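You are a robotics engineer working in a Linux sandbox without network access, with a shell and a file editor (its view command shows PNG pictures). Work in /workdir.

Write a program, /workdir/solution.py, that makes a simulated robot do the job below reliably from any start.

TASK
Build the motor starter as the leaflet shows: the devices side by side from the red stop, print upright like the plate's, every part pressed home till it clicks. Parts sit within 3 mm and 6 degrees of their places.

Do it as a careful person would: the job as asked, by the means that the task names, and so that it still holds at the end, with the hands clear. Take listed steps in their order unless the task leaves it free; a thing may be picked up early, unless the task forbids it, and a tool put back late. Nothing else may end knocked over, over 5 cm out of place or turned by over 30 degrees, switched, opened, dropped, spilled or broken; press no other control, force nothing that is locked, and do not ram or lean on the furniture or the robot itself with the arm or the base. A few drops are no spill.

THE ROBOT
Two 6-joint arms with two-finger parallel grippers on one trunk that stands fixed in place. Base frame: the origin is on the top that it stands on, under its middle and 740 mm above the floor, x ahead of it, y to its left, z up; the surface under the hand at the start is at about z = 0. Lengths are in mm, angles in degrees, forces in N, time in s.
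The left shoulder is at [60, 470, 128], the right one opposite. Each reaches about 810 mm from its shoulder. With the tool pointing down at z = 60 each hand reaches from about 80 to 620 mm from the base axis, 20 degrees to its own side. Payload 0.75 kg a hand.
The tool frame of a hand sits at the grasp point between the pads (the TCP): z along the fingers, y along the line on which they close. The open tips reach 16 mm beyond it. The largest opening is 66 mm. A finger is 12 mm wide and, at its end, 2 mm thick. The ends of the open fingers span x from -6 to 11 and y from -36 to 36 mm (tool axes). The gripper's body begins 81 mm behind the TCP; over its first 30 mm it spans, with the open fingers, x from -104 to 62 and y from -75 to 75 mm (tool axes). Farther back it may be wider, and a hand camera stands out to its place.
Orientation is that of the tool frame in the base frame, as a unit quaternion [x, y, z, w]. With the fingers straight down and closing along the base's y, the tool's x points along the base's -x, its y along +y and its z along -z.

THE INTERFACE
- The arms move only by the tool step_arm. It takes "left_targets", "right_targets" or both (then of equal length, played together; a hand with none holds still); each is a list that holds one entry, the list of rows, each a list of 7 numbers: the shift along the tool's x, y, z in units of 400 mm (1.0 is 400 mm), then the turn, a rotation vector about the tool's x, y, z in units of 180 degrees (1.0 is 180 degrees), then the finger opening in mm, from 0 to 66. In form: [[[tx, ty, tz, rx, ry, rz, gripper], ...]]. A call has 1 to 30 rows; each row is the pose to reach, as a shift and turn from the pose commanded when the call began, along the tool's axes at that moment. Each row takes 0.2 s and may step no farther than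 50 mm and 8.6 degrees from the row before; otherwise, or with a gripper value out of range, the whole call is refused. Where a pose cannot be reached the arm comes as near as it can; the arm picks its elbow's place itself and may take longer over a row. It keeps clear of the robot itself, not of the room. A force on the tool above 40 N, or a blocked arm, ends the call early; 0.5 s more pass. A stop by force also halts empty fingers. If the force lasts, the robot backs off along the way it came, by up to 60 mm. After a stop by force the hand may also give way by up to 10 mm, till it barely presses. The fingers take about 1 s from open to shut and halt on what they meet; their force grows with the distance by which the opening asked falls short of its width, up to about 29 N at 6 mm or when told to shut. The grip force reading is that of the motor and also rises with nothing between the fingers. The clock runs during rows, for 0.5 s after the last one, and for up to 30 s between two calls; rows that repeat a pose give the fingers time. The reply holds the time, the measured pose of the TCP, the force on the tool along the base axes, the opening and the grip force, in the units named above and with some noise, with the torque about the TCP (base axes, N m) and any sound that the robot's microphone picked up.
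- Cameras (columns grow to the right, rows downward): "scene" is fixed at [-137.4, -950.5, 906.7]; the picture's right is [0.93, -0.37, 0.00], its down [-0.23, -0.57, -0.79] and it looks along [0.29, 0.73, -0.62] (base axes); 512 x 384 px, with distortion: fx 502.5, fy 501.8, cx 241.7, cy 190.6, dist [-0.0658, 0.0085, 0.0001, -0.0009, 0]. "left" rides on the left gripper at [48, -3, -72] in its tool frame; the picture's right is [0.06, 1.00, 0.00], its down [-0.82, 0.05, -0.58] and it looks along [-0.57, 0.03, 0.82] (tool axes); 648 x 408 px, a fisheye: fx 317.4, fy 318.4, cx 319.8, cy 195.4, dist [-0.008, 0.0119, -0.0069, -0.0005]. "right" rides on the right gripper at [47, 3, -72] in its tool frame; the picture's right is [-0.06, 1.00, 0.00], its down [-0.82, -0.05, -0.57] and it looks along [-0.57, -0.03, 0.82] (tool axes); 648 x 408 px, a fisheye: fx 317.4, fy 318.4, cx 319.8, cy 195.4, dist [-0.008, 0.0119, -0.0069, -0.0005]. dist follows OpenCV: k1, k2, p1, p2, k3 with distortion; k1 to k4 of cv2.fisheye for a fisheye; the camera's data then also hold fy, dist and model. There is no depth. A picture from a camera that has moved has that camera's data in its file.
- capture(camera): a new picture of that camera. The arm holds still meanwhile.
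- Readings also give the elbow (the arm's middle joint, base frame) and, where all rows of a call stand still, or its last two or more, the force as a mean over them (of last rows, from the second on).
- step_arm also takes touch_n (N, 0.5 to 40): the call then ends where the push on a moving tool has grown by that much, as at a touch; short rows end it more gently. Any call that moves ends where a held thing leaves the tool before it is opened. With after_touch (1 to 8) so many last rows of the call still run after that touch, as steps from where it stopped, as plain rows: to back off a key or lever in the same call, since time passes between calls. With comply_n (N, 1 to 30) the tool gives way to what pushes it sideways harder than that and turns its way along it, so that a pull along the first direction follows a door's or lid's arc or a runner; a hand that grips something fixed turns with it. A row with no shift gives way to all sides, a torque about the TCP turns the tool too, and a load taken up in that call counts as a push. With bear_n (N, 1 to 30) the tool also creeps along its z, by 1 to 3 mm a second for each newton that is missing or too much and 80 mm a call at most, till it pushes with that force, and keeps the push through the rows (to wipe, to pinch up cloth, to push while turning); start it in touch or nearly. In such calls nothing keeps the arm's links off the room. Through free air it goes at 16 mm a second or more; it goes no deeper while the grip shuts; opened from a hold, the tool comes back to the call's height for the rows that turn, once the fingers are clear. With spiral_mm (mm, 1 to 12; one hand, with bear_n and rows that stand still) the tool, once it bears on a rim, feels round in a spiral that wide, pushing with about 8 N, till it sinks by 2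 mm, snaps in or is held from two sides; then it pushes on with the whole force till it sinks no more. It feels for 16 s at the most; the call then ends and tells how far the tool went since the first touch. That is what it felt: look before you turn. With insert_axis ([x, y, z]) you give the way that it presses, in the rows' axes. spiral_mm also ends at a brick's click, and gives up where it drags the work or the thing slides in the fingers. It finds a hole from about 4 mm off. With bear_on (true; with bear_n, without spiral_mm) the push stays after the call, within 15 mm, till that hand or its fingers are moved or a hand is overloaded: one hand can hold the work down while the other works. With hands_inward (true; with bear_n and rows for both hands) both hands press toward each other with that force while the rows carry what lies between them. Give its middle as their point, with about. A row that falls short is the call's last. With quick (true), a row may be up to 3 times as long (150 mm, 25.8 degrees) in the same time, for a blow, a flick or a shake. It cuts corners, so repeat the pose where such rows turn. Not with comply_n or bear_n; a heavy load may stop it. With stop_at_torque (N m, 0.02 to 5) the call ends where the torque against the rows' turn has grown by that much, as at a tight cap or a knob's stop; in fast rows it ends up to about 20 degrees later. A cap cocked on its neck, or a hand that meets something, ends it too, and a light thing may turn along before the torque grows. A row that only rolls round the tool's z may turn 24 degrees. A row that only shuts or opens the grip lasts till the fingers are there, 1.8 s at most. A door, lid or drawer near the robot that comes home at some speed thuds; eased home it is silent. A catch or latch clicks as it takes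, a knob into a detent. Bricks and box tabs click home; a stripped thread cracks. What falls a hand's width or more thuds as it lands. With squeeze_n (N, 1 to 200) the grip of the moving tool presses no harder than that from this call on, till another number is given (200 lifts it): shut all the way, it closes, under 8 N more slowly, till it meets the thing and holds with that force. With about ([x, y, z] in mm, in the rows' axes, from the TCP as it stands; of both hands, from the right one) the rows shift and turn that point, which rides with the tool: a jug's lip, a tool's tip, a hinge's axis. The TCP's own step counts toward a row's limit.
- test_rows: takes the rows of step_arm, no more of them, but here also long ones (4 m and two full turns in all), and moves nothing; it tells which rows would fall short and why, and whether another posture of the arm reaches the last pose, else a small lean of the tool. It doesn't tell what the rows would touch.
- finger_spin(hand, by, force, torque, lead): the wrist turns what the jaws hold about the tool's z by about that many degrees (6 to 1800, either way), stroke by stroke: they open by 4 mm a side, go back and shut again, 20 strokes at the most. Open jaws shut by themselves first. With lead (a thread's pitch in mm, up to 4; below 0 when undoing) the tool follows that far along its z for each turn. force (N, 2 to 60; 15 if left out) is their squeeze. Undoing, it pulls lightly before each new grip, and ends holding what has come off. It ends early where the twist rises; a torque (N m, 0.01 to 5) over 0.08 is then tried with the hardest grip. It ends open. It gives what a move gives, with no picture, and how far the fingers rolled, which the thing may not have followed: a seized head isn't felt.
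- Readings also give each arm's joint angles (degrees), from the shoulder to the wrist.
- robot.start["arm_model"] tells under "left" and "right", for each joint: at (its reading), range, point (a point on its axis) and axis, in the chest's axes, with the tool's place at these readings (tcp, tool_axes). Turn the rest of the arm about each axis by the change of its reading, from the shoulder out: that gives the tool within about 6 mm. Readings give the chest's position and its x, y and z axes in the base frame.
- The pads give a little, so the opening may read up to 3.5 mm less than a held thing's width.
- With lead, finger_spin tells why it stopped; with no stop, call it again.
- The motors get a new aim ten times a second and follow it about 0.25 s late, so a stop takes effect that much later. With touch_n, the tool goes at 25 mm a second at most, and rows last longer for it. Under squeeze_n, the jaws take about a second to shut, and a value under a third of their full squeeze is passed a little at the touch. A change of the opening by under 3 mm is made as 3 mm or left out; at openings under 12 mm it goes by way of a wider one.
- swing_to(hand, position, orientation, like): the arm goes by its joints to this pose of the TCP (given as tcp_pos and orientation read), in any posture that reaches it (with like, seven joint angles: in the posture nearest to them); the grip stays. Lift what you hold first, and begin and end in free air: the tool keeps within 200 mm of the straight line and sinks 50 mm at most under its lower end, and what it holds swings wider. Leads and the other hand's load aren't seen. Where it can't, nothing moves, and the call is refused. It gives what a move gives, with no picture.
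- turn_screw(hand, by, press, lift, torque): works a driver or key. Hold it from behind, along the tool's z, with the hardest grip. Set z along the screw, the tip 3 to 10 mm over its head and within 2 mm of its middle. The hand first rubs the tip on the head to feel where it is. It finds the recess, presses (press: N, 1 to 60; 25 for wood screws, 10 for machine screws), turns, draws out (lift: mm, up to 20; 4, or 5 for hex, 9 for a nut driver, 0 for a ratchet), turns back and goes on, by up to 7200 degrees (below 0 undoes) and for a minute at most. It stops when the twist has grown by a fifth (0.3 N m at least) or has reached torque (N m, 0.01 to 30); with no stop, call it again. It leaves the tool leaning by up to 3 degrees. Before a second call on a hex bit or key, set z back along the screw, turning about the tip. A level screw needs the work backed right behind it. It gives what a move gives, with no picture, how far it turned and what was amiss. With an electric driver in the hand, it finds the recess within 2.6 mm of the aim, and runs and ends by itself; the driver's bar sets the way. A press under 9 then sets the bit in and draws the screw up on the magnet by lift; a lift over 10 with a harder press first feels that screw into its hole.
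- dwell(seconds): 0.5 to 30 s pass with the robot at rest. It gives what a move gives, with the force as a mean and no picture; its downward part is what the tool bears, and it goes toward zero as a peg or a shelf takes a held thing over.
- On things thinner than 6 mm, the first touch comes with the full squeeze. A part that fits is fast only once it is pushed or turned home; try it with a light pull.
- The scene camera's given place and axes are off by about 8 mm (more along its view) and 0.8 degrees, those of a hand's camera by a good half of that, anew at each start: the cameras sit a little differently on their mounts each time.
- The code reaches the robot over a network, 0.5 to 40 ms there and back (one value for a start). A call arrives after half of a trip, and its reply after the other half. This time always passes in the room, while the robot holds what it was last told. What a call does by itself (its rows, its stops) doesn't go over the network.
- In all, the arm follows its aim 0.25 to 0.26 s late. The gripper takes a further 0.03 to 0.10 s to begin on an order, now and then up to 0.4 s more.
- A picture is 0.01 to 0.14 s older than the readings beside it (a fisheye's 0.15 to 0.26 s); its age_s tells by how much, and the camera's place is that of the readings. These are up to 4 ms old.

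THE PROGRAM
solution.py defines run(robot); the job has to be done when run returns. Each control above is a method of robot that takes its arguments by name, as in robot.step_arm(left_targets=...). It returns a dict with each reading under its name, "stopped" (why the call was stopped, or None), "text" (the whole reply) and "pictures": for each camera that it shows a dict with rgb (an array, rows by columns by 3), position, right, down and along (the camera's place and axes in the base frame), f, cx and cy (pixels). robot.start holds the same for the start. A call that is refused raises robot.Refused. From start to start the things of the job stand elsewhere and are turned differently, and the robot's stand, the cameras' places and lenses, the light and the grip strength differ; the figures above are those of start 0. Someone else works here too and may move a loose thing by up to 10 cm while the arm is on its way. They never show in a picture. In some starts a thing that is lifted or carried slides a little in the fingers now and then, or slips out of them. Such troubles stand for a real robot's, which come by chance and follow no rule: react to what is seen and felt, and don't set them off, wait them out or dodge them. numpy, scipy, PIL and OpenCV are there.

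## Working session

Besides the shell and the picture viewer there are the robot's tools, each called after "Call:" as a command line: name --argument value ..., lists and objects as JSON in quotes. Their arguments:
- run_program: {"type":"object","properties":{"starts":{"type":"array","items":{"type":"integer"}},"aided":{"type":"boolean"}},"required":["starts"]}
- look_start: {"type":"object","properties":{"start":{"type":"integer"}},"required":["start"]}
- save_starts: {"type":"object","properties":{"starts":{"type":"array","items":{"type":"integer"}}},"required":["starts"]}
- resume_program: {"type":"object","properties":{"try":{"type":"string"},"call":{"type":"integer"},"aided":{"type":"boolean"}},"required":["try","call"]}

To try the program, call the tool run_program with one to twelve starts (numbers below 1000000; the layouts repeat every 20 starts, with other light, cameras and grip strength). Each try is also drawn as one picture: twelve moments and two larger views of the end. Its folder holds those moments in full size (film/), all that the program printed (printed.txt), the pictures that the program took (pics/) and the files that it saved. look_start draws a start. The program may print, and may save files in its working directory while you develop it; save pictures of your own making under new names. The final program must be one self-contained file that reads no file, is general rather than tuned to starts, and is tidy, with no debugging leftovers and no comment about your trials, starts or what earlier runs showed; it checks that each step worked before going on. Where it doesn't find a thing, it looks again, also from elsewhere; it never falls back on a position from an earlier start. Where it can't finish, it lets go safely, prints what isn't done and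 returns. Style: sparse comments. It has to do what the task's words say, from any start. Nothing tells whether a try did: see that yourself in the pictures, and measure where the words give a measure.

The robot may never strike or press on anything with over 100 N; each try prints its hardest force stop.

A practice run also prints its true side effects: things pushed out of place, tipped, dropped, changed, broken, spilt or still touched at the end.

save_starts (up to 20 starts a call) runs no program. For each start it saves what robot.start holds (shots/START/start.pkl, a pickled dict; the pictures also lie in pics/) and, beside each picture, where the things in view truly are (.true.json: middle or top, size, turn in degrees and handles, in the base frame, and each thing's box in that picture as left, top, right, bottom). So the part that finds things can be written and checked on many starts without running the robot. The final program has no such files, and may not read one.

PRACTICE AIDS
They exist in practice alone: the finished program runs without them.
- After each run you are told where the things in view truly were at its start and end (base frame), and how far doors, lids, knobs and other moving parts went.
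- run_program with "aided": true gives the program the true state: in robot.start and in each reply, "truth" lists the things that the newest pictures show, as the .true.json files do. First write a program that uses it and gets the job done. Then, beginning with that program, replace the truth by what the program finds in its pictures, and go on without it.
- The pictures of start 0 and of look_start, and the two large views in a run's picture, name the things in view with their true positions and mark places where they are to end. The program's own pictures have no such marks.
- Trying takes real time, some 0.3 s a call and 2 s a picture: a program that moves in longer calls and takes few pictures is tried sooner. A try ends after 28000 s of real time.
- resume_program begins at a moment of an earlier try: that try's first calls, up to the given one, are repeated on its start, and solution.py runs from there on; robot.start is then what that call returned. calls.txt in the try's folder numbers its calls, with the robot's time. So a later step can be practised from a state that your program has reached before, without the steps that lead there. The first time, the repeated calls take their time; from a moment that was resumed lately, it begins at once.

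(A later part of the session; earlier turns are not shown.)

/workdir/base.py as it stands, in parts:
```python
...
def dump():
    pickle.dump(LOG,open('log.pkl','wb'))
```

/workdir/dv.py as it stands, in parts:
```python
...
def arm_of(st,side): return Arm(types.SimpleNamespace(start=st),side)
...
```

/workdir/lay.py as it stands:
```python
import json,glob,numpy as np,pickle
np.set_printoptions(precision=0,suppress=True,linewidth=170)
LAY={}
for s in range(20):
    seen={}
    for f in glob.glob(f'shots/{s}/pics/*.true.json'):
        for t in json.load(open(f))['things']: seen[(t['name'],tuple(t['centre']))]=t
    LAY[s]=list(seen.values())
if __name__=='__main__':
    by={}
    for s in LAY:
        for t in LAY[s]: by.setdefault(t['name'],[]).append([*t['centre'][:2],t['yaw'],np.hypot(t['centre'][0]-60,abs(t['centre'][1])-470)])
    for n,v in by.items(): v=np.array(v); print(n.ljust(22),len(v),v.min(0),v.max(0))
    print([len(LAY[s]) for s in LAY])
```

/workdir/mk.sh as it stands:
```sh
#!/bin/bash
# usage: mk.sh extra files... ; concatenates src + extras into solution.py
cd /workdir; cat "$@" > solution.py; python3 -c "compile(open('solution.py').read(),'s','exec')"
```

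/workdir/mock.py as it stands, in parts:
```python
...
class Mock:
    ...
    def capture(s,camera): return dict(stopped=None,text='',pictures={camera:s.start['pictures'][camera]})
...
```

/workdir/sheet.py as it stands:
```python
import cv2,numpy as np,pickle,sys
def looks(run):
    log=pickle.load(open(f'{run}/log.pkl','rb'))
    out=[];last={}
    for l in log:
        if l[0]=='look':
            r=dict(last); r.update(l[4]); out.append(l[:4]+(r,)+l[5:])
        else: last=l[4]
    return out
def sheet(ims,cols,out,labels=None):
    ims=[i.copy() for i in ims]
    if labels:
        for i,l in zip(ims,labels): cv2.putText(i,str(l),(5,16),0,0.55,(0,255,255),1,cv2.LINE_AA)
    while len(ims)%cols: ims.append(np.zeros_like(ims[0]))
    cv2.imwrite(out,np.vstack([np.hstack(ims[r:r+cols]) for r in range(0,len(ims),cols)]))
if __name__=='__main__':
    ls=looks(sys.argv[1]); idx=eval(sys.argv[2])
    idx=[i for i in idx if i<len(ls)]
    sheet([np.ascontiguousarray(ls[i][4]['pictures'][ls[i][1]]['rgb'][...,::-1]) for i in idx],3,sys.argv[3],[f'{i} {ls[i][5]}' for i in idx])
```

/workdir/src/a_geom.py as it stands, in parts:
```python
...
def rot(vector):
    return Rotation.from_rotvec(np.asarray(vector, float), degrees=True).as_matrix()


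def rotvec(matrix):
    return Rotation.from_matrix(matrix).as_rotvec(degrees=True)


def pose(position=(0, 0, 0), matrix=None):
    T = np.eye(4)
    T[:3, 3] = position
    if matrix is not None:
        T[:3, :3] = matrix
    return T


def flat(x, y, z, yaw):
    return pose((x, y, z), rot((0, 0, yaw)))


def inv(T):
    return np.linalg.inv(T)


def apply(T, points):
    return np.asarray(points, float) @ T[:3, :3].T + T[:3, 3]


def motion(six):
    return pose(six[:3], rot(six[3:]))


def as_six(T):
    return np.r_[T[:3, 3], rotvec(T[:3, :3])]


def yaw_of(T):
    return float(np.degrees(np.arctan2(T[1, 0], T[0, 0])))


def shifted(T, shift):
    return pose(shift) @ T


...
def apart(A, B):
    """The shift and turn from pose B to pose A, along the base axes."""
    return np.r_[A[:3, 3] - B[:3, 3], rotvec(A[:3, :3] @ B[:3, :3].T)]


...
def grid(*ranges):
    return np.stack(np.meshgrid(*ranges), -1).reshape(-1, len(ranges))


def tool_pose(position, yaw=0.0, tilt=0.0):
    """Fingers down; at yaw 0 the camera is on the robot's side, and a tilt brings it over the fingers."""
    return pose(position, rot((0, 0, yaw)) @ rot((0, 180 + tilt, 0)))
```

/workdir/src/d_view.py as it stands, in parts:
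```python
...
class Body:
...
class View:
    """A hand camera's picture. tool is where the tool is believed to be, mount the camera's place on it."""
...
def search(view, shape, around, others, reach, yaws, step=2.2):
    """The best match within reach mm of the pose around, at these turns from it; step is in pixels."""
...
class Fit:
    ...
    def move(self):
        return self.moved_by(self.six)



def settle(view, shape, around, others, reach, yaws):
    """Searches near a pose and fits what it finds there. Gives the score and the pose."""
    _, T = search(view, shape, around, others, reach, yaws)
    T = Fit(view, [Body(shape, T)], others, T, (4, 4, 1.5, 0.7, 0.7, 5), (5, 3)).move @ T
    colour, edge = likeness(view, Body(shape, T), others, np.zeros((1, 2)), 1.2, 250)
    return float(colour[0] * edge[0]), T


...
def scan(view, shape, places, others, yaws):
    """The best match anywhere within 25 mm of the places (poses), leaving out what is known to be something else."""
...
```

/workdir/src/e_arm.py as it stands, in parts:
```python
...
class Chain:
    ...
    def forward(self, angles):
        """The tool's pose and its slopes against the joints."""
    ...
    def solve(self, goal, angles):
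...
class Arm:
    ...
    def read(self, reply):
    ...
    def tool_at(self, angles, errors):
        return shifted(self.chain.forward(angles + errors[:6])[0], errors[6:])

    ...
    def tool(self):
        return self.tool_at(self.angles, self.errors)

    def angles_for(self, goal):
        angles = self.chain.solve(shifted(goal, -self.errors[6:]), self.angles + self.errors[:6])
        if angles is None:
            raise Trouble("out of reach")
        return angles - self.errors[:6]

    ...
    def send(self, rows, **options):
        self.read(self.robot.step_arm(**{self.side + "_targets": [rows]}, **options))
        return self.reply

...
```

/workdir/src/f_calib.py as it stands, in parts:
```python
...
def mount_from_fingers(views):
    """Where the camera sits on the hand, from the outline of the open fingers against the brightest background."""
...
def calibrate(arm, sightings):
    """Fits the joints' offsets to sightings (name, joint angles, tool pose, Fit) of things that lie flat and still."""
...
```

```bash
cd /workdir && cat > src/g_hand.py <<'E'


# ---------------------------------------------------------------- hands

TIP = 16.2
DOWN = rot((180, 0, 0))


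class Hand(Arm):
    """An arm with its camera, and where that camera has seen the plate and the parts."""

    def __init__(self, robot, side):
        super().__init__(robot, side)
        picture = robot.start["pictures"][side]
        axes = rot(rotvec(np.c_[picture["right"], picture["down"], picture["along"]]))
        self.mount = inv(self.reading) @ pose(picture["position"], axes)
        self.outward = 1 if side == "left" else -1
        self.sightings, self.places = [], {}

    def picture(self):
        return self.robot.capture(camera=self.side)["pictures"][self.side]

    def look(self):
        return View(self.picture(), self.tool, self.mount, self.gap)

    def aimed(self, spot, yaw, tilt, distance, lean):
        """The pose from which the camera has the spot at that distance, lean degrees off the tool's z."""
        T = tool_pose((0, 0, 0), yaw, tilt)
        sight = rot((0, -lean, 0))[:, 2]
        return shifted(T, spot - apply(T, self.mount[:3, 3] + distance * sight))

    def park(self):
        self.move(tool_pose((300, 300 * self.outward, 230), 45, 10))

    def sight(self, name, shape, shot, around, reach):
        picture, angles = shot
        view = View(picture, self.tool_at(angles, self.errors), self.mount, self.gap)
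        score, T = search(view, shape, self.places.get(name, around), [], reach, np.arange(-12, 13, 3), 5)
        fit = Fit(view, [Body(shape, T)], [], T, (10, 10, 10, 3, 3, 3), (12, 6, 3))
        if fit.support > 0.42:
            self.sightings.append((name, angles, view.tool, fit))
            self.places, _ = calibrate(self, self.sightings)
        return fit.support

    def survey(self):
        board, plate = np.array([295, 305 * self.outward, 0]), np.array([265, 30 * self.outward, 0])
        shots = []
        for yaw, tilt, distance, lean in ((0, 24, 330, 29), (-50, 20, 300, 27), (90, 15, 320, 27)):
            self.move(self.aimed(board, yaw, tilt, distance, lean))
            shots.append((self.picture(), self.angles))
        self.mount = mount_from_fingers([View(picture, self.tool, self.mount, self.gap) for picture, _ in shots])
        for shot in shots:
            self.sight("board", BOARD, shot, flat(*board, -90), 70)
        for yaw, tilt, distance in ((90, 0, 230), (0, 0, 290)):
            self.move(self.aimed(plate, yaw, tilt, distance, 20))
            self.sight("plate", PLATE, (self.picture(), self.angles), flat(plate[0], -25, 0, -90), 50)
        self.park()
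        return [View(picture, self.tool_at(angles, self.errors), self.mount, self.gap) for picture, angles in shots]

    def set_opening(self, opening, **options):
        self.opening = float(opening)
        self.send([[0.0] * 6 + [self.opening]] * 3, **options)
E
cat > src/log.py <<'E'


import pickle, time
class Spy:
    def __init__(s,r): s.r=r; s.log=[]; s.start=r.start; s.Refused=r.Refused; s.truth=[]; s.n=0
    def __getattr__(s,k):
        def f(**kw):
            s.n+=1
            rep=getattr(s.r,k)(**kw); s.log.append((k,kw,rep))
            if 'truth' in rep and k=='capture': s.truth=rep['truth']
            return rep
        return f
    def save(s): pickle.dump((s.start,s.log),open('log.pkl','wb'))
    def where(s,name):
        return [(t['centre'],t['yaw'],t.get('tilt')) for t in s.truth if name in t['name']]
np.set_printoptions(precision=1,suppress=True,linewidth=170)
E
cat > e6.py <<'E'

GR={'circuit breaker':(-3,44,44.8,-93.5),'fuse holder':(0,44,45,-58),'contactor':(-3,44.5,45,-26),'timer':(0,44,44.8,6),'relay socket':(-1,16,57.7,29.5)}
def extra(rep): 
    return [l for l in rep['text'].split('\n') if not l.startswith(('t:','left_','right_','chest'))]
def job(robot):
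    L=Hand(robot,'left'); R=Hand(robot,'right'); R.park(); L.park()
    views=L.survey(); H=L; print(H.errors,H.places['plate'][:2,3])
    places=[H.places['board']@flat(x,y,8,0) for x,y in grid(np.arange(-100,101,50),np.arange(-125,126,50))]
    known=[]
    for n in ['circuit breaker','contactor','fuse holder','timer','relay socket','auxiliary block']:
        sc,T=max((scan(v,SHAPES[n],places,known,(-12,-4,4,12)) for v in views),key=lambda e:e[0]); known.append(Body(SHAPES[n],T,n)); print(n,round(sc,2),T[:3,3],round(yaw_of(T)))
    seated=[]
    for n,(gx,tip,w,sx) in list(GR.items())[:3]:
        b=[k for k in known if k.name==n][0]; known.remove(b); grip=pose((gx,0,tip+TIP),DOWN)
        H.opening=min(66,w+18)
        def level(T): return flat(*T[:3,3],yaw_of(T))
        H.move(shifted(level(b.T)@grip,(0,0,100)))
        for up in (45,0):
            v=H.look(); sc,b.T=settle(v,b.shape,level(b.T),known,12,(-4,0,4)); print(n,'seen',round(sc,2),b.T[:3,3],robot.where(n))
            H.move(shifted(level(b.T)@grip,(0,0,up)),step=20)
        print('at grip',apart(H.tool,level(b.T)@grip)); v=H.look()
        H.set_opening(0); print('gap',H.gap,H.reply['left_gripper_force'],extra(H.reply))
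        held=inv(H.tool)@b.T
        H.move(shifted(level(b.T)@grip,(0,0,95)),step=20)
        def in_hand(v,held):
            f=Fit(v,[Body(b.shape,v.tool@held)],[],v.tool,(4,1.5,4,1,4,2),(12,6,3)); held=inv(v.tool)@f.move@v.tool@held
            print('  held',as_six(grip@held),round(f.support,2),robot.where(n)); return held
        held=pose(held[:3,3]*(1,0,1),DOWN); held=in_hand(H.look(),held)
        seat=flat(sx,0,13.5,0); P=H.places['plate']
        for up,dx in ((90,6),(45,4),(10,1.5),(9,0)):
            G=P@shifted(seat,(dx,0,up))@inv(held); H.move(G,step=30 if up>50 else 12)
            v=H.look(); held=in_hand(v,held)
            f=Fit(v,[Body(PLATE,P)]+[Body(s.shape,P@s.T) for s in seated],[Body(b.shape,v.tool@held)],P@seat,(4,4,3,.5,.5,.7),(10,5,3)); P=f.move@P
            print('up',up,'plate',f.six,round(f.support,2),f.count,'part on plate',as_six(inv(P@seat)@v.tool@held),H.force)
        for k in range(12):
            G=P@shifted(seat,(0,0,6-3*k))@inv(held)
            rows=H.rows([H.chain.forward(H.angles_for(G))[0]]*3); before=H.angles+H.slack; H.send(rows); H.slack=H.angles_for(G)-H.angles
            print('press',6-3*k,as_six(inv(P@seat)@H.tool@held),H.force,extra(H.reply))
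            if H.reply['stopped'] or 'click' in H.reply['text']: break
        v=H.look(); held=in_hand(v,held)
        H.move(H.tool); H.slack[:]=0
        H.set_opening(w+10); H.move(shifted(H.tool,(0,0,70)),step=15); v=H.look(); print('after',robot.where(n))
        seated.append(Body(b.shape,seat))
        H.move(shifted(H.tool,(0,0,30)))
def run(robot):
    S=Spy(robot)
    try: job(S)
    finally: S.save()
E
./mk.sh src/[a-g]_*.py src/log.py e6.py
```

```text
(no output)
```

Call:
run_program --starts '[0]' --aided true

```text
start 0: the program ran to its end; ended at 153 s after 119 calls; force stops 0; side effects: none; picture: runs/008_start0/film.png
truly, at the start (base frame, mm): circuit breaker middle [240.0, 358.0, 44.0], turned -87.0 degrees; fuse holder middle [240.0, 283.0, 43.0], turned -94.0 degrees; rail contactor middle [240.0, 212.0, 42.0], turned -88.0 degrees; blue timer middle [370.0, 369.0, 42.0], turned -92.0 degrees; relay socket middle [370.0, 307.0, 27.0], turned -85.0 degrees; grey terminal middle [237.0, -243.0, 31.0], turned -93.0 degrees; grey terminal middle [232.0, -295.0, 31.0], turned -100.0 degrees; grey terminal middle [226.0, -346.0, 31.0], turned -94.0 degrees; blue terminal middle [221.0, -400.0, 31.0], turned -98.0 degrees; earth terminal middle [322.0, -252.0, 31.0], turned -91.0 degrees; end stop middle [316.0, -307.0, 27.0], turned -93.0 degrees; fuse carrier middle [310.0, -366.0, 19.0], turned -92.0 degrees; auxiliary block middle [370.0, 225.0, 20.0], turned -86.0 degrees; orange relay middle [401.0, -291.0, 25.0], turned -92.0 degrees; yellow marker middle [392.0, -375.0, 19.0], turned -92.0 degrees; mounting plate middle [270.0, -25.0, 24.0], turned -90.0 degrees
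truly, at the end (base frame, mm): circuit breaker middle [270.0, 68.0, 51.0], turned -90.0 degrees; fuse holder middle [270.0, 32.0, 48.0], turned -90.0 degrees; rail contactor middle [270.0, -3.0, 47.0], turned -90.0 degrees; blue timer middle [370.0, 369.0, 42.0], turned -92.0 degrees; relay socket middle [370.0, 307.0, 27.0], turned -85.0 degrees; grey terminal middle [237.0, -243.0, 31.0], turned -93.0 degrees; grey terminal middle [232.0, -295.0, 31.0], turned -100.0 degrees; grey terminal middle [226.0, -346.0, 31.0], turned -94.0 degrees; blue terminal middle [221.0, -400.0, 31.0], turned -98.0 degrees; earth terminal middle [322.0, -252.0, 31.0], turned -91.0 degrees; end stop middle [316.0, -307.0, 27.0], turned -93.0 degrees; fuse carrier middle [310.0, -366.0, 19.0], turned -92.0 degrees; auxiliary block middle [370.0, 225.0, 20.0], turned -86.0 degrees; orange relay middle [401.0, -291.0, 25.0], turned -92.0 degrees; yellow marker middle [392.0, -375.0, 19.0], turned -92.0 degrees; mounting plate middle [270.0, -25.0, 24.0], turned -90.0 degrees
s z of: [320.0, -20.0]"]
  held [ 1.4 -0.3  0.4 -0.5 -1.1  0.1] 0.57 [([239.0, 211.0, 136.0], -88.0, 1)]
  held [ 1.4 -0.2  0.5 -0.3 -1.   0.1] 0.55 [([272.0, -8.0, 133.0], -90.0, 2)]
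up 90 plate [-0.9  0.  -0.2  0.   0.  -0.1] 0.66 68 part on plate [ 8.4  1.9 86.5  0.3  0.5  0.2] [ 1.6 -2.1 -2.7]
  held [ 1.4 -0.1  0.5 -0.2 -1.   0.1] 0.52 [([268.0, -3.0, 88.0], -90.0, 2)]
up 45 plate [ 0.4 -0.9 -0.4 -0.1 -0.5 -0.1] 0.59 133 part on plate [ 3.7 -1.8 41.5 -0.2  1.  -0.1] [-0.9  0.8 -5. ]
  held [ 1.3 -0.1  0.2 -0.3 -1.1  0.2] 0.43 [([270.0, -2.0, 56.0], -90.0, 0)]
up 10 plate [ 2.8  1.   0.7  0.3  0.3 -0. ] 0.51 267 part on plate [ 0.2 -0.1  8.4 -0.3 -0.5  0.1] [ 3.  -7.4 -3.4]
  held [ 1.4  0.4 -0.7  0.1 -1.4  0.4] 0.41 [([271.0, 0.0, 58.0], -90.0, 1)]
up 9 plate [-2.2 -0.3  0.6 -0.1  1.1 -0. ] 0.54 261 part on plate [-0.4  1.   8.7  0.4 -1.2  0.3] [-0.9  2.6 -3.6]
press 6 [-0.6  0.9 11.6  0.2 -0.8  0.3] [-4.8  9.7 -4.3] ["left joints allow a turn about the tool's z of: [330.0, -10.0]"]
press 3 [-0.1  2.  10.6  0.4 -0.9  0.3] [-3.   6.5 -2.7] ["left joints allow a turn about the tool's z of: [330.0, -10.0]"]
press 0 [ 1.6  2.6  9.2  0.5 -1.2  0.3] [-1.3  2.6 -1.5] ["left joints allow a turn about the tool's z of: [330.0, -10.0]"]
press -3 [ 2.6  3.2  7.1  0.6 -1.3  0.2] [-0.3  0.  -0.6] ["left joints allow a turn about the tool's z of: [330.0, -10.0]"]
press -6 [ 3.3  3.5  5.4  0.7 -1.5  0.2] [ 0.3 -1.6  0. ] ["left joints allow a turn about the tool's z of: [330.0, -10.0]"]
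press -9 [ 3.4  3.6  5.1  0.7 -1.5  0.2] [ 1.2 -1.9  6.9] ["left joints allow a turn about the tool's z of: [330.0, -10.0]"]
press -12 [ 3.6  3.7  5.   0.8 -1.7  0.1] [ 1.5 -2.5 10. ] ["left joints allow a turn about the tool's z of: [330.0, -10.0]"]
press -15 [ 3.7  3.7  5.   0.8 -1.8  0.1] [ 1.6 -2.6 12.8] ["left joints allow a turn about the tool's z of: [330.0, -10.0]"]
press -18 [ 4.   3.8  5.   0.9 -1.9  0.1] [ 1.  -1.  14.6] ["left joints allow a turn about the tool's z of: [330.0, -10.0]"]
press -21 [ 4.6  4.3  4.8  1.  -2.2  0.1] [ 0.7  0.4 16.5] ["left joints allow a turn about the tool's z of: [330.0, -10.0]"]
press -24 [ 5.   4.7  4.5  1.1 -2.5  0.1] [ 0.6  0.9 18.6] ["left joints allow a turn about the tool's z of: [330.0, -10.0]"]
press -27 [ 5.2  4.9  4.4  1.2 -2.6  0. ] [-0.6  2.7 21.1] ["left joints allow a turn about the tool's z of: [330.0, -10.0]"]
  held [ 0.9 -0.7  0.1 -0.5 -0.1 -0.4] 0.46 [([273.0, -4.0, 54.0], -91.0, 0)]
after [([270.0, -3.0, 47.0], -90.0, 0)]
```

```bash
cd /workdir && sed -e 's/"left joints allow a turn[^"]*"//' runs/008_start0/printed.txt | head -75 | cut -c1-190
```

```text
[ 0.   0.3 -0.6  0.3 -1.2 -5.1  0.   0.   0.3] [274.2 -27.8]
circuit breaker 0.77 [246.2 358.    9.4] -88
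contactor 0.58 [243.7 209.4   7.2] -89
fuse holder 0.66 [245.6 282.4   8.5] -95
timer 0.72 [377.8 367.6   8.5] -93
relay socket 0.6 [376.9 305.    7.8] -86
auxiliary block 0.68 [375.6 222.3   8.3] -87
circuit breaker seen 0.77 [246.9 356.6   9.8] [([240.0, 358.0, 44.0], -87.0, 0)]
circuit breaker seen 0.72 [246.8 356.1   9.5] [([240.0, 358.0, 44.0], -87.0, 0)]
at grip [ 0.2 -0.4 -0.5 -0.1  0.2 -0.1]
gap 44.5 29.2 []
  held [-0.3 -0.2 -0.4 -0.1 -1.   0.4] 0.54 [([240.0, 358.0, 140.0], -87.0, 0)]
  held [-0.5 -0.5 -0.4 -0.3 -0.9  0.3] 0.54 [([273.0, 65.0, 133.0], -90.0, 3)]
up 90 plate [-0.4 -0.7  0.2 -0.  -0.  -0.1] 0.74 48 part on plate [ 2.1  2.6 83.9 -0.6  1.6  0.1] [-2.6  5.3 -5.2]
  held [-0.5 -0.5 -0.5 -0.4 -0.9  0.3] 0.52 [([273.0, 61.0, 95.0], -90.0, 1)]
up 45 plate [ 1.   0.7 -0.1  0.1 -0.  -0.1] 0.68 45 part on plate [ 6.4  3.3 45.9  0.4 -0.6  0.2] [ 3.7 -6.  -2.7]
  held [-0.5 -0.2 -0.4 -0.1 -0.9  0.3] 0.5 [([270.0, 68.0, 56.0], -90.0, 2)]
up 10 plate [-0.8 -0.4  0.2 -0.  -0.1 -0.1] 0.61 58 part on plate [-0.3 -0.6  6.7  0.1  0.5  0.3] [-0.2  1.  -4.4]
  held [-0.5 -0.3 -0.3 -0.2 -0.9  0.3] 0.5 [([268.0, 67.0, 57.0], -90.0, 1)]
up 9 plate [ 0.2 -0.2 -0.1  0.  -0.2 -0.2] 0.64 52 part on plate [ 0.7 -1.9  7.9 -0.3  0.3  0.4] [ 0.3 -2.6 -4.1]
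press 6 [ 2.8 -0.2  7.9  0.  -0.2  0.1] [ 2.1 -4.  -2.2] []
press 3 [ 3.3 -0.   6.5  0.1 -0.4  0.1] [ 2.2 -4.6 -1.5] []
press 0 [ 3.9  0.3  5.8  0.3 -0.7  0.1] [ 2.1 -3.7 -1.1] []
press -3 [ 4.6  0.2  4.5  0.3 -0.8  0.1] [ 0.2 -3.2  2.4] []
press -6 [ 4.2  0.2  1.8  0.4 -1.   0. ] [-0.1 -1.   0.3] []
press -9 [ 4.5  0.1  0.3  0.4 -1.1  0. ] [ 0.  -1.9  6. ] []
press -12 [ 4.5  0.2  0.3  0.5 -1.1  0. ] [-0.7 -0.3  9.2] []
press -15 [ 4.8  0.3  0.2  0.5 -1.2 -0. ] [-0.6 -0.8 13.2] []
press -18 [ 5.2  0.5  0.2  0.6 -1.4 -0. ] [-0.7  0.9 15.7] []
press -21 [ 5.6  0.8 -0.1  0.8 -1.6 -0. ] [-1.3  3.  17.8] []
press -24 [ 6.1  0.8 -0.   0.8 -1.7 -0. ] [-3.1  6.  20. ] []
press -27 [ 6.4  0.9 -0.1  0.8 -1.9  0. ] [-3.6  6.  24.1] []
  held [-1.5 -0.9 -0.2 -0.9  0.1  0.2] 0.53 [([270.0, 63.0, 49.0], -91.0, 0)]
after [([270.0, 65.0, 49.0], -91.0, 0)]
fuse holder seen 0.68 [246.5 280.5   9.2] [([240.0, 283.0, 43.0], -94.0, 0)]
fuse holder seen 0.64 [246.3 280.6   8.8] [([240.0, 283.0, 43.0], -94.0, 0)]
at grip [ 0.8 -0.6  1.5 -0.1  0.   0.2]
gap 44.1 29.3 []
  held [-0.4  0.1 -1.5  0.2 -0.3 -0.1] 0.57 [([242.0, 282.0, 138.0], -94.0, 0)]
  held [-0.6  0.4 -1.7  0.5 -0.2  0.1] 0.54 [([270.0, 27.0, 132.0], -90.0, 2)]
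up 90 plate [-1.4 -0.2 -0.2  0.1 -0.1  0. ] 0.64 125 part on plate [ 5.1 -0.  83.7 -0.2  1.3 -0.1] [-4.1  8.2 -3.6]
  held [-0.5  0.3 -1.7  0.4 -0.3  0.1] 0.51 [([269.0, 27.0, 91.0], -90.0, 0)]
up 45 plate [ 1.  -0.4 -0.1 -0.1 -0.1 -0.1] 0.66 132 part on plate [ 5.9 -0.4 43.   0.3 -0.2  0.2] [ 1.  -1.8 -1.5]
  held [-0.6  0.3 -1.8  0.4 -0.3  0. ] 0.51 [([269.0, 30.0, 60.0], -90.0, 0)]
up 10 plate [ 3.8  0.4  0.7  0.1  0.2 -0. ] 0.57 188 part on plate [-0.6 -1.  11.   0.1 -0.2 -0.1] [ 0.8 -2.3 -0.8]
  held [-0.5  0.1 -1.7  0.2 -0.3 -0.2] 0.5 [([270.0, 29.0, 59.0], -90.0, 1)]
up 9 plate [ 0.1  1.2  0.1  0.2  0.  -0. ] 0.59 185 part on plate [-0.9 -1.3 10.4 -0.2  0.2 -0.4] [ 1.9 -2.8  0.4]
press 6 [ 1.   0.6  9.6  0.2 -0.3 -0.1] [ 2.3 -4.4  1. ] []
press 3 [ 0.9  0.4  7.6  0.2 -0.3 -0.1] [ 2.2 -4.3  1. ] []
press 0 [ 0.6  0.3  5.6  0.2 -0.4 -0.1] [ 2.  -3.9  1.6] []
press -3 [ 2.  -0.2  4.6  0.3 -0.7 -0. ] [ 0.6 -2.7  4.3] []
press -6 [ 2.4 -0.8  3.1  0.3 -0.8 -0.1] [ 0.3 -1.9  2.5] []
press -9 [ 1.5 -0.6 -0.6  0.4 -0.6 -0.2] [ 0.1 -0.4  2.7] []
press -12 [ 1.5 -0.5 -0.6  0.4 -0.7 -0.2] [-0.1 -0.8  8.8] []
press -15 [ 1.9 -0.5 -0.6  0.4 -0.7 -0.2] [ 0.7 -1.3 13.1] []
press -18 [ 3.  -0.3 -0.7  0.6 -1.2 -0.1] [ 0.5 -0.6 14.7] []
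press -21 [ 3.7  0.  -0.9  0.7 -1.4 -0.1] [ 0.   0.1 16.7] []
press -24 [ 5.2  0.3 -0.9  0.8 -1.7 -0.2] [-1.   1.2 18.7] []
press -27 [ 6.5  0.5 -1.1  1.  -2.1 -0.2] [-1.4  1.2 19.4] []
  held [-5.  -0.6 -0.7 -0.6  4.8  0. ] 0.5 [([270.0, 25.0, 48.0], -90.0, 4)]
after [([270.0, 28.0, 48.0], -90.0, 0)]
contactor seen 0.59 [244.8 210.2   8.7] [([240.0, 212.0, 42.0], -88.0, 0)]
contactor seen 0.53 [245.3 209.    8.7] [([240.0, 212.0, 42.0], -88.0, 0)]
at grip [-0.4  0.8 -0.4 -0.1 -0.  -0.1]
gap 44.5 28.6 []
  held [ 1.4 -0.3  0.4 -0.5 -1.1  0.1] 0.57 [([239.0, 211.0, 136.0], -88.0, 1)]
  held [ 1.4 -0.2  0.5 -0.3 -1.   0.1] 0.55 [([272.0, -8.0, 133.0], -90.0, 2)]
up 90 plate [-0.9  0.  -0.2  0.   0.  -0.1] 0.66 68 part on plate [ 8.4  1.9 86.5  0.3  0.5  0.2] [ 1.6 -2.1 -2.7]
  held [ 1.4 -0.1  0.5 -0.2 -1.   0.1] 0.52 [([268.0, -3.0, 88.0], -90.0, 2)]
up 45 plate [ 0.4 -0.9 -0.4 -0.1 -0.5 -0.1] 0.59 133 part on plate [ 3.7 -1.8 41.5 -0.2  1.  -0.1] [-0.9  0.8 -5. ]
  held [ 1.3 -0.1  0.2 -0.3 -1.1  0.2] 0.43 [([270.0, -2.0, 56.0], -90.0, 0)]
up 10 plate [ 2.8  1.   0.7  0.3  0.3 -0. ] 0.51 267 part on plate [ 0.2 -0.1  8.4 -0.3 -0.5  0.1] [ 3.  -7.4 -3.4]
  held [ 1.4  0.4 -0.7  0.1 -1.4  0.4] 0.41 [([271.0, 0.0, 58.0], -90.0, 1)]
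up 9 plate [-2.2 -0.3  0.6 -0.1  1.1 -0. ] 0.54 261 part on plate [-0.4  1.   8.7  0.4 -1.2  0.3] [-0.9  2.6 -3.6]
press 6 [-0.6  0.9 11.6  0.2 -0.8  0.3] [-4.8  9.7 -4.3] []
```

View /workdir/runs/008_start0/film.png

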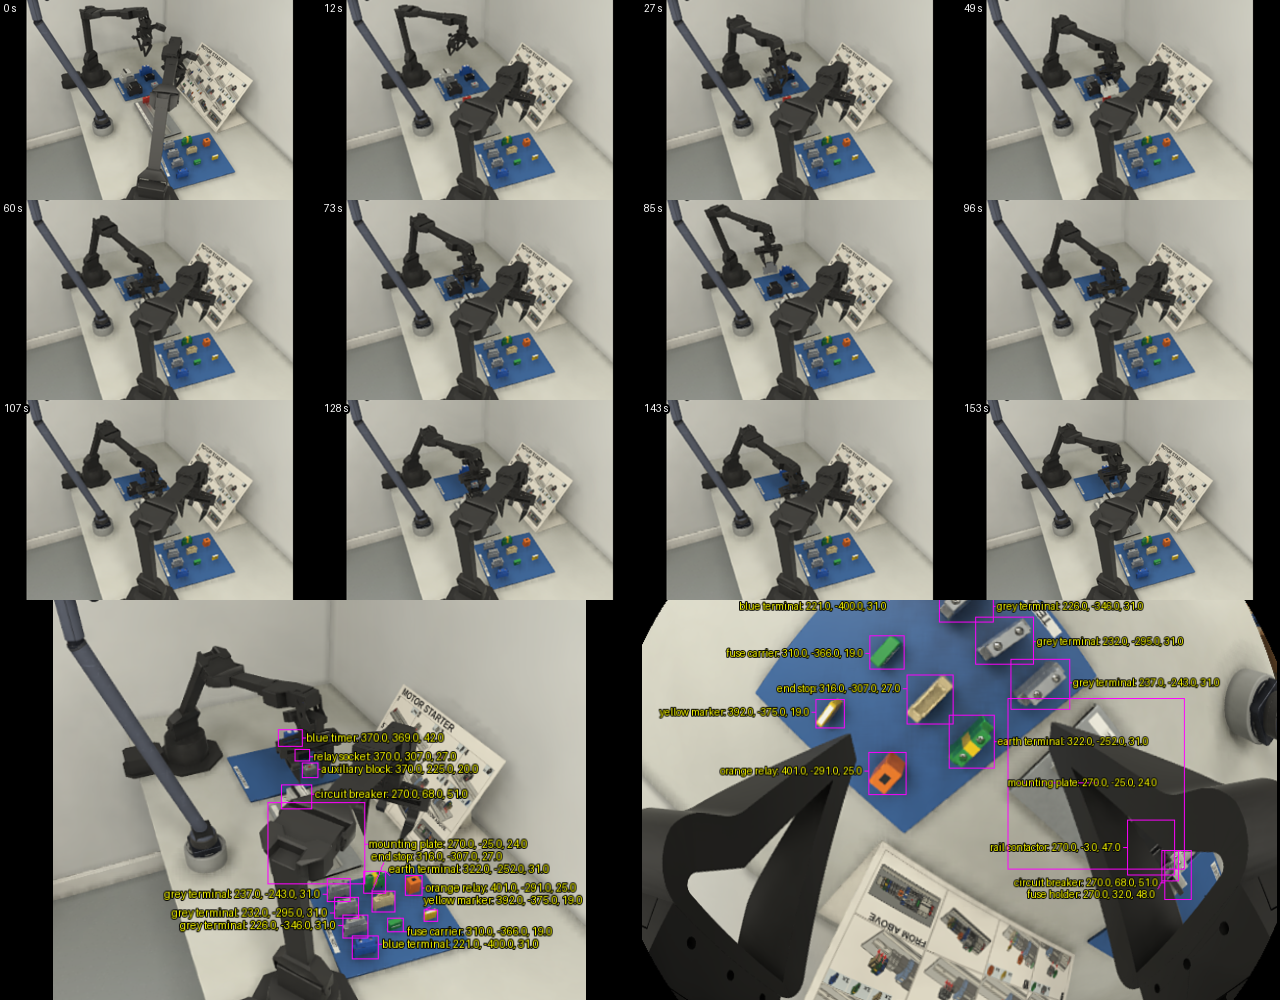

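```bash
cd /workdir && cat > t7.py <<'E'
from dv import *
st,log=pickle.load(open('runs/008_start0/log.pkl','rb'))
A=arm_of(st,'left'); keys=set(); last=None
for i,(k,kw,r) in enumerate(log):
    keys|=set(r)
    if k=='capture':
        t=[(x['centre'],x['tilt']) for x in r['truth'] if 'breaker' in x['name'] or 'holder' in x['name']]
        if i>60: print(i,t)
print(keys)
print(log[-6][2]['text'])
# commanded pose chain
cmd=A.reading.copy(); D=[]
for i,(k,kw,r) in enumerate(log):
    if k=='step_arm' and 'left_targets' in kw:
        prev=A.reading.copy(); pa=A.angles.copy()
        row=np.array(kw['left_targets'][0][-1]); cmd=cmd@motion(row[:6]*[400,400,400,180,180,180]); A.read(r)
        q=A.chain.solve(cmd,A.angles); T,J=A.chain.forward(A.angles)
        W=np.r_[A.force,r['left_ft_torque']]; tau=(J[:3].T@W[:3])/1000*180/np.pi+J[3:].T@W[3:]
        if len(kw['left_targets'][0])==3 and i<75: print(i,q-A.angles,tau,A.force[2])
E
python3 t7.py
```

```text
61 [([270.0, 65.0, 49.0], 0), ([269.0, 27.0, 91.0], 0)]
63 [([270.0, 65.0, 49.0], 0), ([269.0, 30.0, 60.0], 0)]
65 [([270.0, 65.0, 49.0], 0), ([270.0, 29.0, 59.0], 1)]
78 [([270.0, 65.0, 49.0], 0), ([270.0, 25.0, 48.0], 4)]
82 [([270.0, 65.0, 49.0], 0), ([270.0, 28.0, 48.0], 0)]
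85 [([270.0, 65.0, 49.0], 0), ([270.0, 28.0, 48.0], 0)]
87 [([270.0, 65.0, 49.0], 0), ([270.0, 28.0, 48.0], 0)]
89 [([270.0, 65.0, 49.0], 0), ([270.0, 28.0, 48.0], 0)]
92 [([270.0, 65.0, 49.0], 0), ([270.0, 28.0, 48.0], 0)]
94 [([270.0, 65.0, 49.0], 0), ([270.0, 28.0, 48.0], 0)]
96 [([270.0, 65.0, 49.0], 0), ([270.0, 29.0, 48.0], 2)]
98 [([270.0, 65.0, 49.0], 0), ([270.0, 30.0, 48.0], 0)]
100 [([270.0, 68.0, 51.0], 0), ([270.0, 32.0, 48.0], 2)]
113 [([270.0, 68.0, 51.0], 0), ([270.0, 32.0, 48.0], 1)]
117 [([270.0, 68.0, 51.0], 0), ([270.0, 32.0, 48.0], 1)]
{'left_joint angles', 'left_ft_torque', 'right_joint angles', "left joints allow a turn about the tool's z of", 'left_mean force', 'left_orientation', "right joints allow a turn about the tool's z of", 'right_force', 'heard', 'right_finger_gap', 'left_elbow', 'right_ft_torque', 'right_mean force', 'left_gripper_force', 'text', 't', 'right_tcp_pos', 'left_tcp_pos', 'right_gripper_force', 'right_elbow', 'left_force', 'taken', 'left_finger_gap', 'right_orientation', 'truth', 'chest position', 'pictures', 'chest axes', 'stopped'}
taken
20 [ 0.01 -0.26 -0.39 -0.4   0.6   0.49] [-0.07 -0.08 -0.56 -0.07 -0.46  0.07] -0.68
31 [-0.07 -0.75  0.35  0.21 -0.13 -0.45] [-0.13  0.9  -0.64  0.08 -0.82  0.13] -2.24
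32 [-0.06 -0.54  0.34  0.19 -0.1  -0.42] [ 0.01  0.46 -1.07  0.08 -0.98  0.07] -1.48
33 [-0.07 -0.29  0.4   0.2  -0.14 -0.44] [-0.12  0.38 -0.89  0.06 -0.75  0.09] -1.06
34 [-0.09 -0.13  0.47  0.17 -0.2  -0.44] [ 0.55 -1.11 -1.44  0.31 -0.46  0.06] 2.4
35 [-0.08  0.09  0.18  0.18  0.03 -0.34] [ 0.13 -0.03 -0.2   0.17 -0.03  0.12] 0.27
36 [-0.09  0.24  0.25  0.16 -0.1  -0.34] [ 0.31 -2.39 -1.77  0.27  0.09  0.07] 6.0
37 [-0.08  0.48  0.47  0.15 -0.52 -0.34] [ 0.28 -3.68 -2.06  0.32  0.51  0.04] 9.2
38 [-0.09  0.77  0.59  0.18 -0.79 -0.32] [ 0.37 -5.48 -3.29  0.38  0.46  0.01] 13.21
39 [-0.09  1.1   0.65  0.17 -0.94 -0.31] [ 0.06 -6.52 -3.5   0.31  0.77  0.03] 15.7
40 [-0.08  1.39  0.73  0.19 -1.11 -0.31] [-0.14 -7.32 -3.43  0.29  1.21 -0.01] 17.81
41 [-0.09  1.63  0.97  0.16 -1.49 -0.3 ] [-0.02 -8.15 -3.    0.28  1.88  0.  ] 19.98
42 [-0.06  1.98  1.01  0.07 -1.67 -0.3 ] [ 0.14 -9.98 -4.06  0.35  1.93  0.05] 24.08
45 [ 0.08 -0.66 -0.01  0.4  -0.26 -0.32] [-0.06  1.12  1.78 -0.11  0.81 -0.03] -1.96
55 [ 0.13 -0.07 -0.27 -0.01  0.26 -0.13] [-0.14  0.17  0.11 -0.1   0.02 -0.04] -0.46
66 [-0.02 -0.68  1.05  0.46 -0.55  0.06] [-0.03 -0.65 -1.58 -0.02 -0.92 -0.06] 1.04
67 [-0.03 -0.48  0.91  0.46 -0.5   0.06] [-0.05 -0.64 -1.56  0.01 -0.91 -0.  ] 0.97
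68 [-0.01 -0.3   0.8   0.44 -0.51  0.06] [-0.03 -0.89 -1.6  -0.   -0.81 -0.04] 1.55
69 [-0.1  -0.13  0.89  0.35 -0.49 -0.07] [ 0.36 -2.04 -1.82  0.16 -0.37 -0.06] 4.26
70 [-0.16  0.03  0.92  0.33 -0.59 -0.05] [ 0.33 -1.2  -1.13  0.17 -0.28 -0.05] 2.45
71 [-0.16  0.05  0.76  0.47 -0.55 -0.06] [ 0.12 -1.23 -0.78  0.08  0.03 -0.09] 2.71
72 [-0.15  0.25  1.02  0.46 -1.   -0.06] [ 0.29 -3.99 -2.38  0.18  0.22 -0.07] 8.81
73 [-0.17  0.43  1.28  0.47 -1.37 -0.06] [ 0.09 -6.08 -3.77  0.14  0.13 -0.12] 13.1
74 [-0.15  0.83  1.19  0.38 -1.21 -0.06] [-0.01 -6.78 -4.    0.17  0.29 -0.09] 14.68
```

```bash
cd /workdir && cat > t7.py <<'E'
from dv import *
st,log=pickle.load(open('runs/008_start0/log.pkl','rb'))
A=arm_of(st,'left')
for i,(k,kw,r) in enumerate(log):
    if 'heard' in r: print(i,k,r['heard'],r['t'])
cmd=A.reading.copy(); D=[]; pq=A.angles.copy()
for i,(k,kw,r) in enumerate(log):
    if k=='step_arm' and 'left_targets' in kw:
        pa=A.angles.copy(); rows=np.array(kw['left_targets'][0]); U=[400,400,400,180,180,180]
        lead=cmd@motion(rows[-2,:6]*U); cmd=cmd@motion(rows[-1,:6]*U); A.read(r)
        q=A.chain.solve(cmd,A.angles); ql=A.chain.solve(lead,A.angles)
        if len(rows)>3: print(i,(A.angles-pa).round(1),'lag',ql-A.angles)
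E
python3 t7.py | cut -c1-130; cat e5.py | head -60
```

```text
99 step_arm snap 133.3
1 [-20.8 -13.4  24.5   9.9  -9.8  24. ] lag [ 0.   -0.49  0.31 -0.15  0.15  0.66]
2 [ -0.6   8.2  -8.1   1.9  19.3 -42.9] lag [ 0.59  0.42 -0.61 -0.28  0.21  0.04]
4 [  8.9  -1.3   5.  -16.5  -6.7 -43.5] lag [ 0.48 -0.47  0.51 -0.32 -0.03 -0.42]
6 [-7.3 -1.5  0.1 16.8 -5.  63. ] lag [-0.01 -0.51  0.23 -0.12  0.18  0.64]
7 [  3.8 -10.2   8.2   0.5 -18.5  72.4] lag [ 0.6  -0.28  0.19 -0.37  0.06  0.56]
9 [ 33.6  50.9 -53.4 -13.1  13.4  39.7] lag [ 0.16 -0.09  0.41  0.18 -0.67  0.19]
11 [  4.3 -14.7  12.5   0.2   0.7 -85.4] lag [ 0.05 -1.    0.28  0.6   0.12 -0.29]
13 [-43.1 -32.2  37.1  10.6  -2.2   1.4] lag [-0.05 -0.07 -0.22 -0.11  0.47  0.35]
14 [  2.  -14.9  23.3 -10.6 -11.4  49.4] lag [ 0.73  0.12  0.23 -0.28  0.12  0.88]
16 [  0.9   4.5   8.9   0.2 -12.    1.2] lag [ 0.18  0.68 -0.1  -0.24  0.36 -0.03]
18 [ -0.5   4.5   5.3   0.1 -10.4  -1.3] lag [-0.24  0.3   0.06 -0.48  0.42  0.04]
21 [ -0.1  -8.5 -13.2  -0.3  21.5   0.9] lag [ 0.23 -0.4  -0.95 -0.25  0.47  0.42]
23 [ 31.7  48.6 -55.   -0.9   8.9  28.7] lag [ 0.28  0.05 -0.67  0.23 -0.28  0.2 ]
25 [ 0.1 -0.   7.4  0.1 -9.8  0.2] lag [ 0.41 -0.39  0.75  0.49 -0.18  0.13]
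27 [ 0.   1.4  5.4  0.  -5.7  0. ] lag [ 0.13  0.06  0.25  0.31 -0.07 -0.15]
29 [-0.  -0.2  0.2  0.4 -0.2 -0.2] lag [-0.39 -1.5   0.3   0.33 -0.11 -0.51]
44 [ 0.   0.  -0.1 -0.1  0.4  0.1] lag [ 0.07 -0.65 -0.14  0.43 -0.29 -0.29]
46 [-0.  -3.7 -8.6  0.2 11.6 -0.3] lag [ 0.05 -1.25 -0.09  0.23  0.15 -0.11]
48 [ 0.  -0.7 -4.6 -0.1  5.4 -0. ] lag [-0.03 -1.19 -0.32  0.44  0.16 -0.25]
49 [-17.2 -36.7  45.5   0.6  -7.6 -20.8] lag [-0.36 -0.18  0.2   0.15  0.54 -0.43]
51 [  0.1   5.1   7.5   0.1 -11.    0.1] lag [ 0.39  0.65 -0.15 -0.12  0.35  0.3 ]
53 [ 0.1  4.1  4.6 -0.2 -9.4  0.3] lag [ 0.31  0.58  0.19 -0.16  0.14  0.13]
56 [  0.   -7.9 -12.3  -0.1  19.7  -0.2] lag [ 0.19 -0.5  -0.41 -0.    0.35 -0.08]
58 [ 19.   45.8 -58.4  -0.2  14.6  23.1] lag [ 0.22  0.01 -0.14  0.39 -0.34  0.4 ]
60 [-0.  -0.6  8.9  0.3 -9.8  0.2] lag [-0.48 -1.42  0.69  0.46 -0.09 -0.22]
62 [-0.1  1.   4.4  0.  -5.2 -0.4] lag [-0.49 -0.25  1.23  0.49 -0.44 -0.33]
64 [-0.   0.3 -0.5 -0.2  0.4 -0. ] lag [-0.33 -0.07  0.25  0.64 -0.31 -0.01]
79 [ 0.  -0.1  0.2  0.  -0.1  0. ] lag [ 0.01 -0.79  0.5   0.41 -0.22 -0.03]
81 [-0.  -2.8 -9.1 -0.1 11.9  0.1] lag [-0.03 -1.46  0.11  0.51 -0.17 -0.1 ]
83 [-0.   0.  -5.   0.   5.6  0. ] lag [-0.06 -0.79 -0.21  0.38 -0.16 -0.06]
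84 [ -9.8 -34.8  47.6   0.4 -12.2  -8. ] lag [-0.49 -0.55  0.3   0.34 -0.08 -0.42]
86 [ -0.4   4.1   6.7   0.1 -10.   -0.5] lag [-0.36  0.64  0.42  0.04  0.03 -0.21]
88 [ 0.   4.   5.  -0.3 -9.   0. ] lag [0.04 0.78 0.16 0.11 0.24 0.1 ]
91 [ -0.1  -6.7 -11.9   0.   19.1   0.1] lag [-0.13 -0.79 -0.71  0.34  0.1  -0.01]
93 [ 11.8  43.2 -61.9  -1.1  19.3  10. ] lag [ 0.03 -0.34 -0.14  0.37  0.05  0.  ]
95 [-0.1 -1.4 11.1  0.6 -9.4 -0.3] lag [-0.53 -2.1   0.8   0.43 -0.5  -0.35]
97 [-0.4 -0.1  6.3  0.2 -7.4 -0.3] lag [-0.42 -1.55  1.09  0.43 -0.42 -0.33]
99 [ 0.1  0.  -0.4 -0.5  1.   0.2] lag [ 0.23 -0.49  0.01  0.18 -0.48 -0.01]
114 [-0.  -0.2  0.3  0.  -0.4 -0. ] lag [-0.16 -1.17  0.26  0.32 -0.24 -0.21]
116 [ -0.   -0.9 -10.9   0.   12.6  -0.1] lag [-0.07 -1.5  -0.08  0.33 -0.32 -0.34]
118 [-0.   0.  -6.3  0.   6.  -0.1] lag [-0.12 -0.66 -0.3   0.31 -0.23 -0.32]


import pickle, time
LOG=[]
class Raw:
    def __init__(s,A):
        s.A=A; s.cmd=tool_pose(A.reading[:3,3])
    def run(s,aims,**kw):
        rows=[[*map(float,as_six(inv(s.cmd)@a)/(400,400,400,180,180,180)),66.] for a in aims]
        s.A.send(rows,**kw); s.cmd=aims[-1]
    def go(s,G):
        d=apart(G,s.cmd); n=int(max(norm(d[:3])/35,norm(d[3:])/7))+1
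        s.run([between(s.cmd,G,t) for t in np.linspace(0,1,n+1)[1:]])
def run(robot):
    np.set_printoptions(precision=2,suppress=True,linewidth=170)
    A=Arm(robot,'right'); R=Raw(A); rng=np.random.default_rng(2); t0=time.time()
    G=tool_pose((270,-90,110),90,0); R.go(shifted(G,(0,0,60))); R.go(G)
    q0=A.chain.solve(G,A.angles); qc=q0.copy()
    def play(tag,qs):
        nonlocal qc
        b=A.angles.copy(); R.run([A.chain.forward(q)[0] for q in qs]); LOG.append((tag,qc.copy(),np.array(qs),b,A.angles.copy())); qc=qs[-1].copy()
    for k in range(50):
        q=q0+rng.uniform(-1.6,1.6,6); n=(1,4,10)[k%3]
        play(f'ramp{n}',[qc+(q-qc)*t for t in np.linspace(0,1,n+1)[1:]]+[q]*2)
        if k%5==0: play('hold',[q]*10)
    for k in range(60):
        q=q0+rng.uniform(-1,1,6); mode=k%4
        amp=(np.linspace(2.5,0.3,12),np.linspace(2,0.4,26),np.repeat(np.linspace(1.8,0.5,8),2),np.repeat(np.linspace(1.6,0.6,14),2))[mode]
        sg=np.array([(-1)**(i//(1 if mode<2 else 2)) for i in range(len(amp))])
        play(f'dith{mode}',[q+a*FRICTION for a in amp*sg]+[q])
    pickle.dump(LOG,open('log.pkl','wb'))
    R.go(tool_pose((270,-300,160),90,0)); A.slack[:]=0
    out=[]
    for gap in (66,44,20):
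      A.opening=gap; R.A.send([[0,0,0,0,0,0,gap]]*2)
      for yaw,tilt in ((90,0),(90,15),(90,-15),(0,0),(0,15),(-90,15)):
        for y in (-414,):
            ok=[]
            for x in (170,180,190,200,210):
                G=tool_pose((x,y,56),yaw,tilt)
                r=robot.test_rows(right_targets=[A.rows([shifted(G,(0,0,100)),G])]); ok.append(int('every row' in r['text']))
            print(gap,yaw,tilt,y,ok)
    print(time.time()-t0)
```

```bash
cd /workdir && cat > t7.py <<'E'
from dv import *
st,log=pickle.load(open('runs/008_start0/log.pkl','rb'))
for i in (15,47,98,100,117):
    k,kw,r=log[i]
    for x in r['truth']:
        if 'breaker' in x['name'] or (i==117): print(i,x)
print(log[99][2]['text'][-300:])
ims=[np.ascontiguousarray(log[i][2]['pictures']['left']['rgb'][...,::-1]) for i in (26,43,47,82,98,117)]
sheet(ims,3,'tmp/a.png')
E
python3 t7.py | cut -c1-330
```

```text
15 {'name': 'circuit breaker', 'centre': [240.0, 358.0, 44.0], 'size': [52.0, 80.0, 73.0], 'yaw': -87.0, 'tilt': 0, 'foot_top_z': [8.0, 81.0]}
47 {'name': 'circuit breaker', 'centre': [270.0, 65.0, 49.0], 'size': [52.0, 80.0, 73.0], 'yaw': -91.0, 'tilt': 0, 'foot_top_z': [13.0, 86.0]}
98 {'name': 'circuit breaker', 'centre': [270.0, 65.0, 49.0], 'size': [52.0, 80.0, 73.0], 'yaw': -90.0, 'tilt': 0, 'foot_top_z': [13.0, 86.0]}
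100 {'name': 'circuit breaker', 'centre': [270.0, 68.0, 51.0], 'size': [52.0, 80.0, 73.0], 'yaw': -90.0, 'tilt': 0, 'foot_top_z': [14.0, 87.0]}
117 {'name': 'circuit breaker', 'centre': [270.0, 68.0, 51.0], 'size': [52.0, 80.0, 73.0], 'yaw': -90.0, 'tilt': 0, 'foot_top_z': [14.0, 87.0]}
117 {'name': 'fuse holder', 'centre': [270.0, 32.0, 48.0], 'size': [18.0, 80.0, 70.0], 'yaw': -90.0, 'tilt': 1, 'foot_top_z': [13.0, 83.0]}
117 {'name': 'rail contactor', 'centre': [270.0, -3.0, 47.0], 'size': [45.0, 80.0, 68.0], 'yaw': -90.0, 'tilt': 0, 'foot_top_z': [13.0, 82.0]}
117 {'name': 'blue timer', 'centre': [370.0, 369.0, 42.0], 'size': [18.0, 80.0, 67.0], 'yaw': -92.0, 'tilt': 0, 'foot_top_z': [8.0, 75.0]}
117 {'name': 'relay socket', 'centre': [370.0, 307.0, 27.0], 'size': [28.0, 58.0, 38.0], 'yaw': -85.0, 'tilt': 0, 'foot_top_z': [8.0, 46.0]}
117 {'name': 'grey terminal', 'centre': [237.0, -243.0, 31.0], 'size': [12.0, 50.0, 46.0], 'yaw': -93.0, 'tilt': 0, 'foot_top_z': [8.0, 55.0]}
117 {'name': 'grey terminal', 'centre': [232.0, -295.0, 31.0], 'size': [12.0, 50.0, 46.0], 'yaw': -100.0, 'tilt': 0, 'foot_top_z': [8.0, 55.0]}
117 {'name': 'grey terminal', 'centre': [226.0, -346.0, 31.0], 'size': [12.0, 50.0, 46.0], 'yaw': -94.0, 'tilt': 0, 'foot_top_z': [8.0, 55.0]}
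117 {'name': 'blue terminal', 'centre': [221.0, -400.0, 31.0], 'size': [12.0, 50.0, 46.0], 'yaw': -98.0, 'tilt': 0, 'foot_top_z': [8.0, 55.0]}
117 {'name': 'earth terminal', 'centre': [322.0, -252.0, 31.0], 'size': [12.0, 50.0, 46.0], 'yaw': -91.0, 'tilt': 0, 'foot_top_z': [8.0, 55.0]}
117 {'name': 'end stop', 'centre': [316.0, -307.0, 27.0], 'size': [14.0, 46.0, 38.0], 'yaw': -93.0, 'tilt': 0, 'foot_top_z': [8.0, 46.0]}
117 {'name': 'fuse carrier', 'centre': [310.0, -366.0, 19.0], 'size': [12.0, 30.0, 22.0], 'yaw': -92.0, 'tilt': 0, 'foot_top_z': [8.0, 30.0]}
117 {'name': 'auxiliary block', 'centre': [370.0, 225.0, 20.0], 'size': [30.0, 36.0, 24.0], 'yaw': -86.0, 'tilt': 0, 'foot_top_z': [8.0, 32.0]}
117 {'name': 'orange relay', 'centre': [401.0, -291.0, 25.0], 'size': [21.0, 28.0, 34.0], 'yaw': -92.0, 'tilt': 0, 'foot_top_z': [8.0, 42.0]}
117 {'name': 'yellow marker', 'centre': [392.0, -375.0, 19.0], 'size': [8.0, 28.0, 22.0], 'yaw': -92.0, 'tilt': 0, 'foot_top_z': [8.0, 30.0]}
117 {'name': 'mounting plate', 'centre': [270.0, -25.0, 24.0], 'size': [300.0, 136.0, 48.0], 'yaw': -90.0, 'tilt': 0, 'foot_top_z': [0.0, 48.0]}
5.9
right_gripper_force: 0.0
right_joint angles: [35.9, -6.7, 0.0, 97.7, -1.1, 98.3, -9.3]
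right_elbow: [80.0, -456.0, 433.0]
left joints allow a turn about the tool's z of: [330.0, -10.0]
chest position: [-0.0, -0.0, 128.0]
chest axes: [[1.0, 0.0, 0.0], [0.0, 1.0, 0.0], [0.0, 0.0, 1.0]]
heard: snap
```

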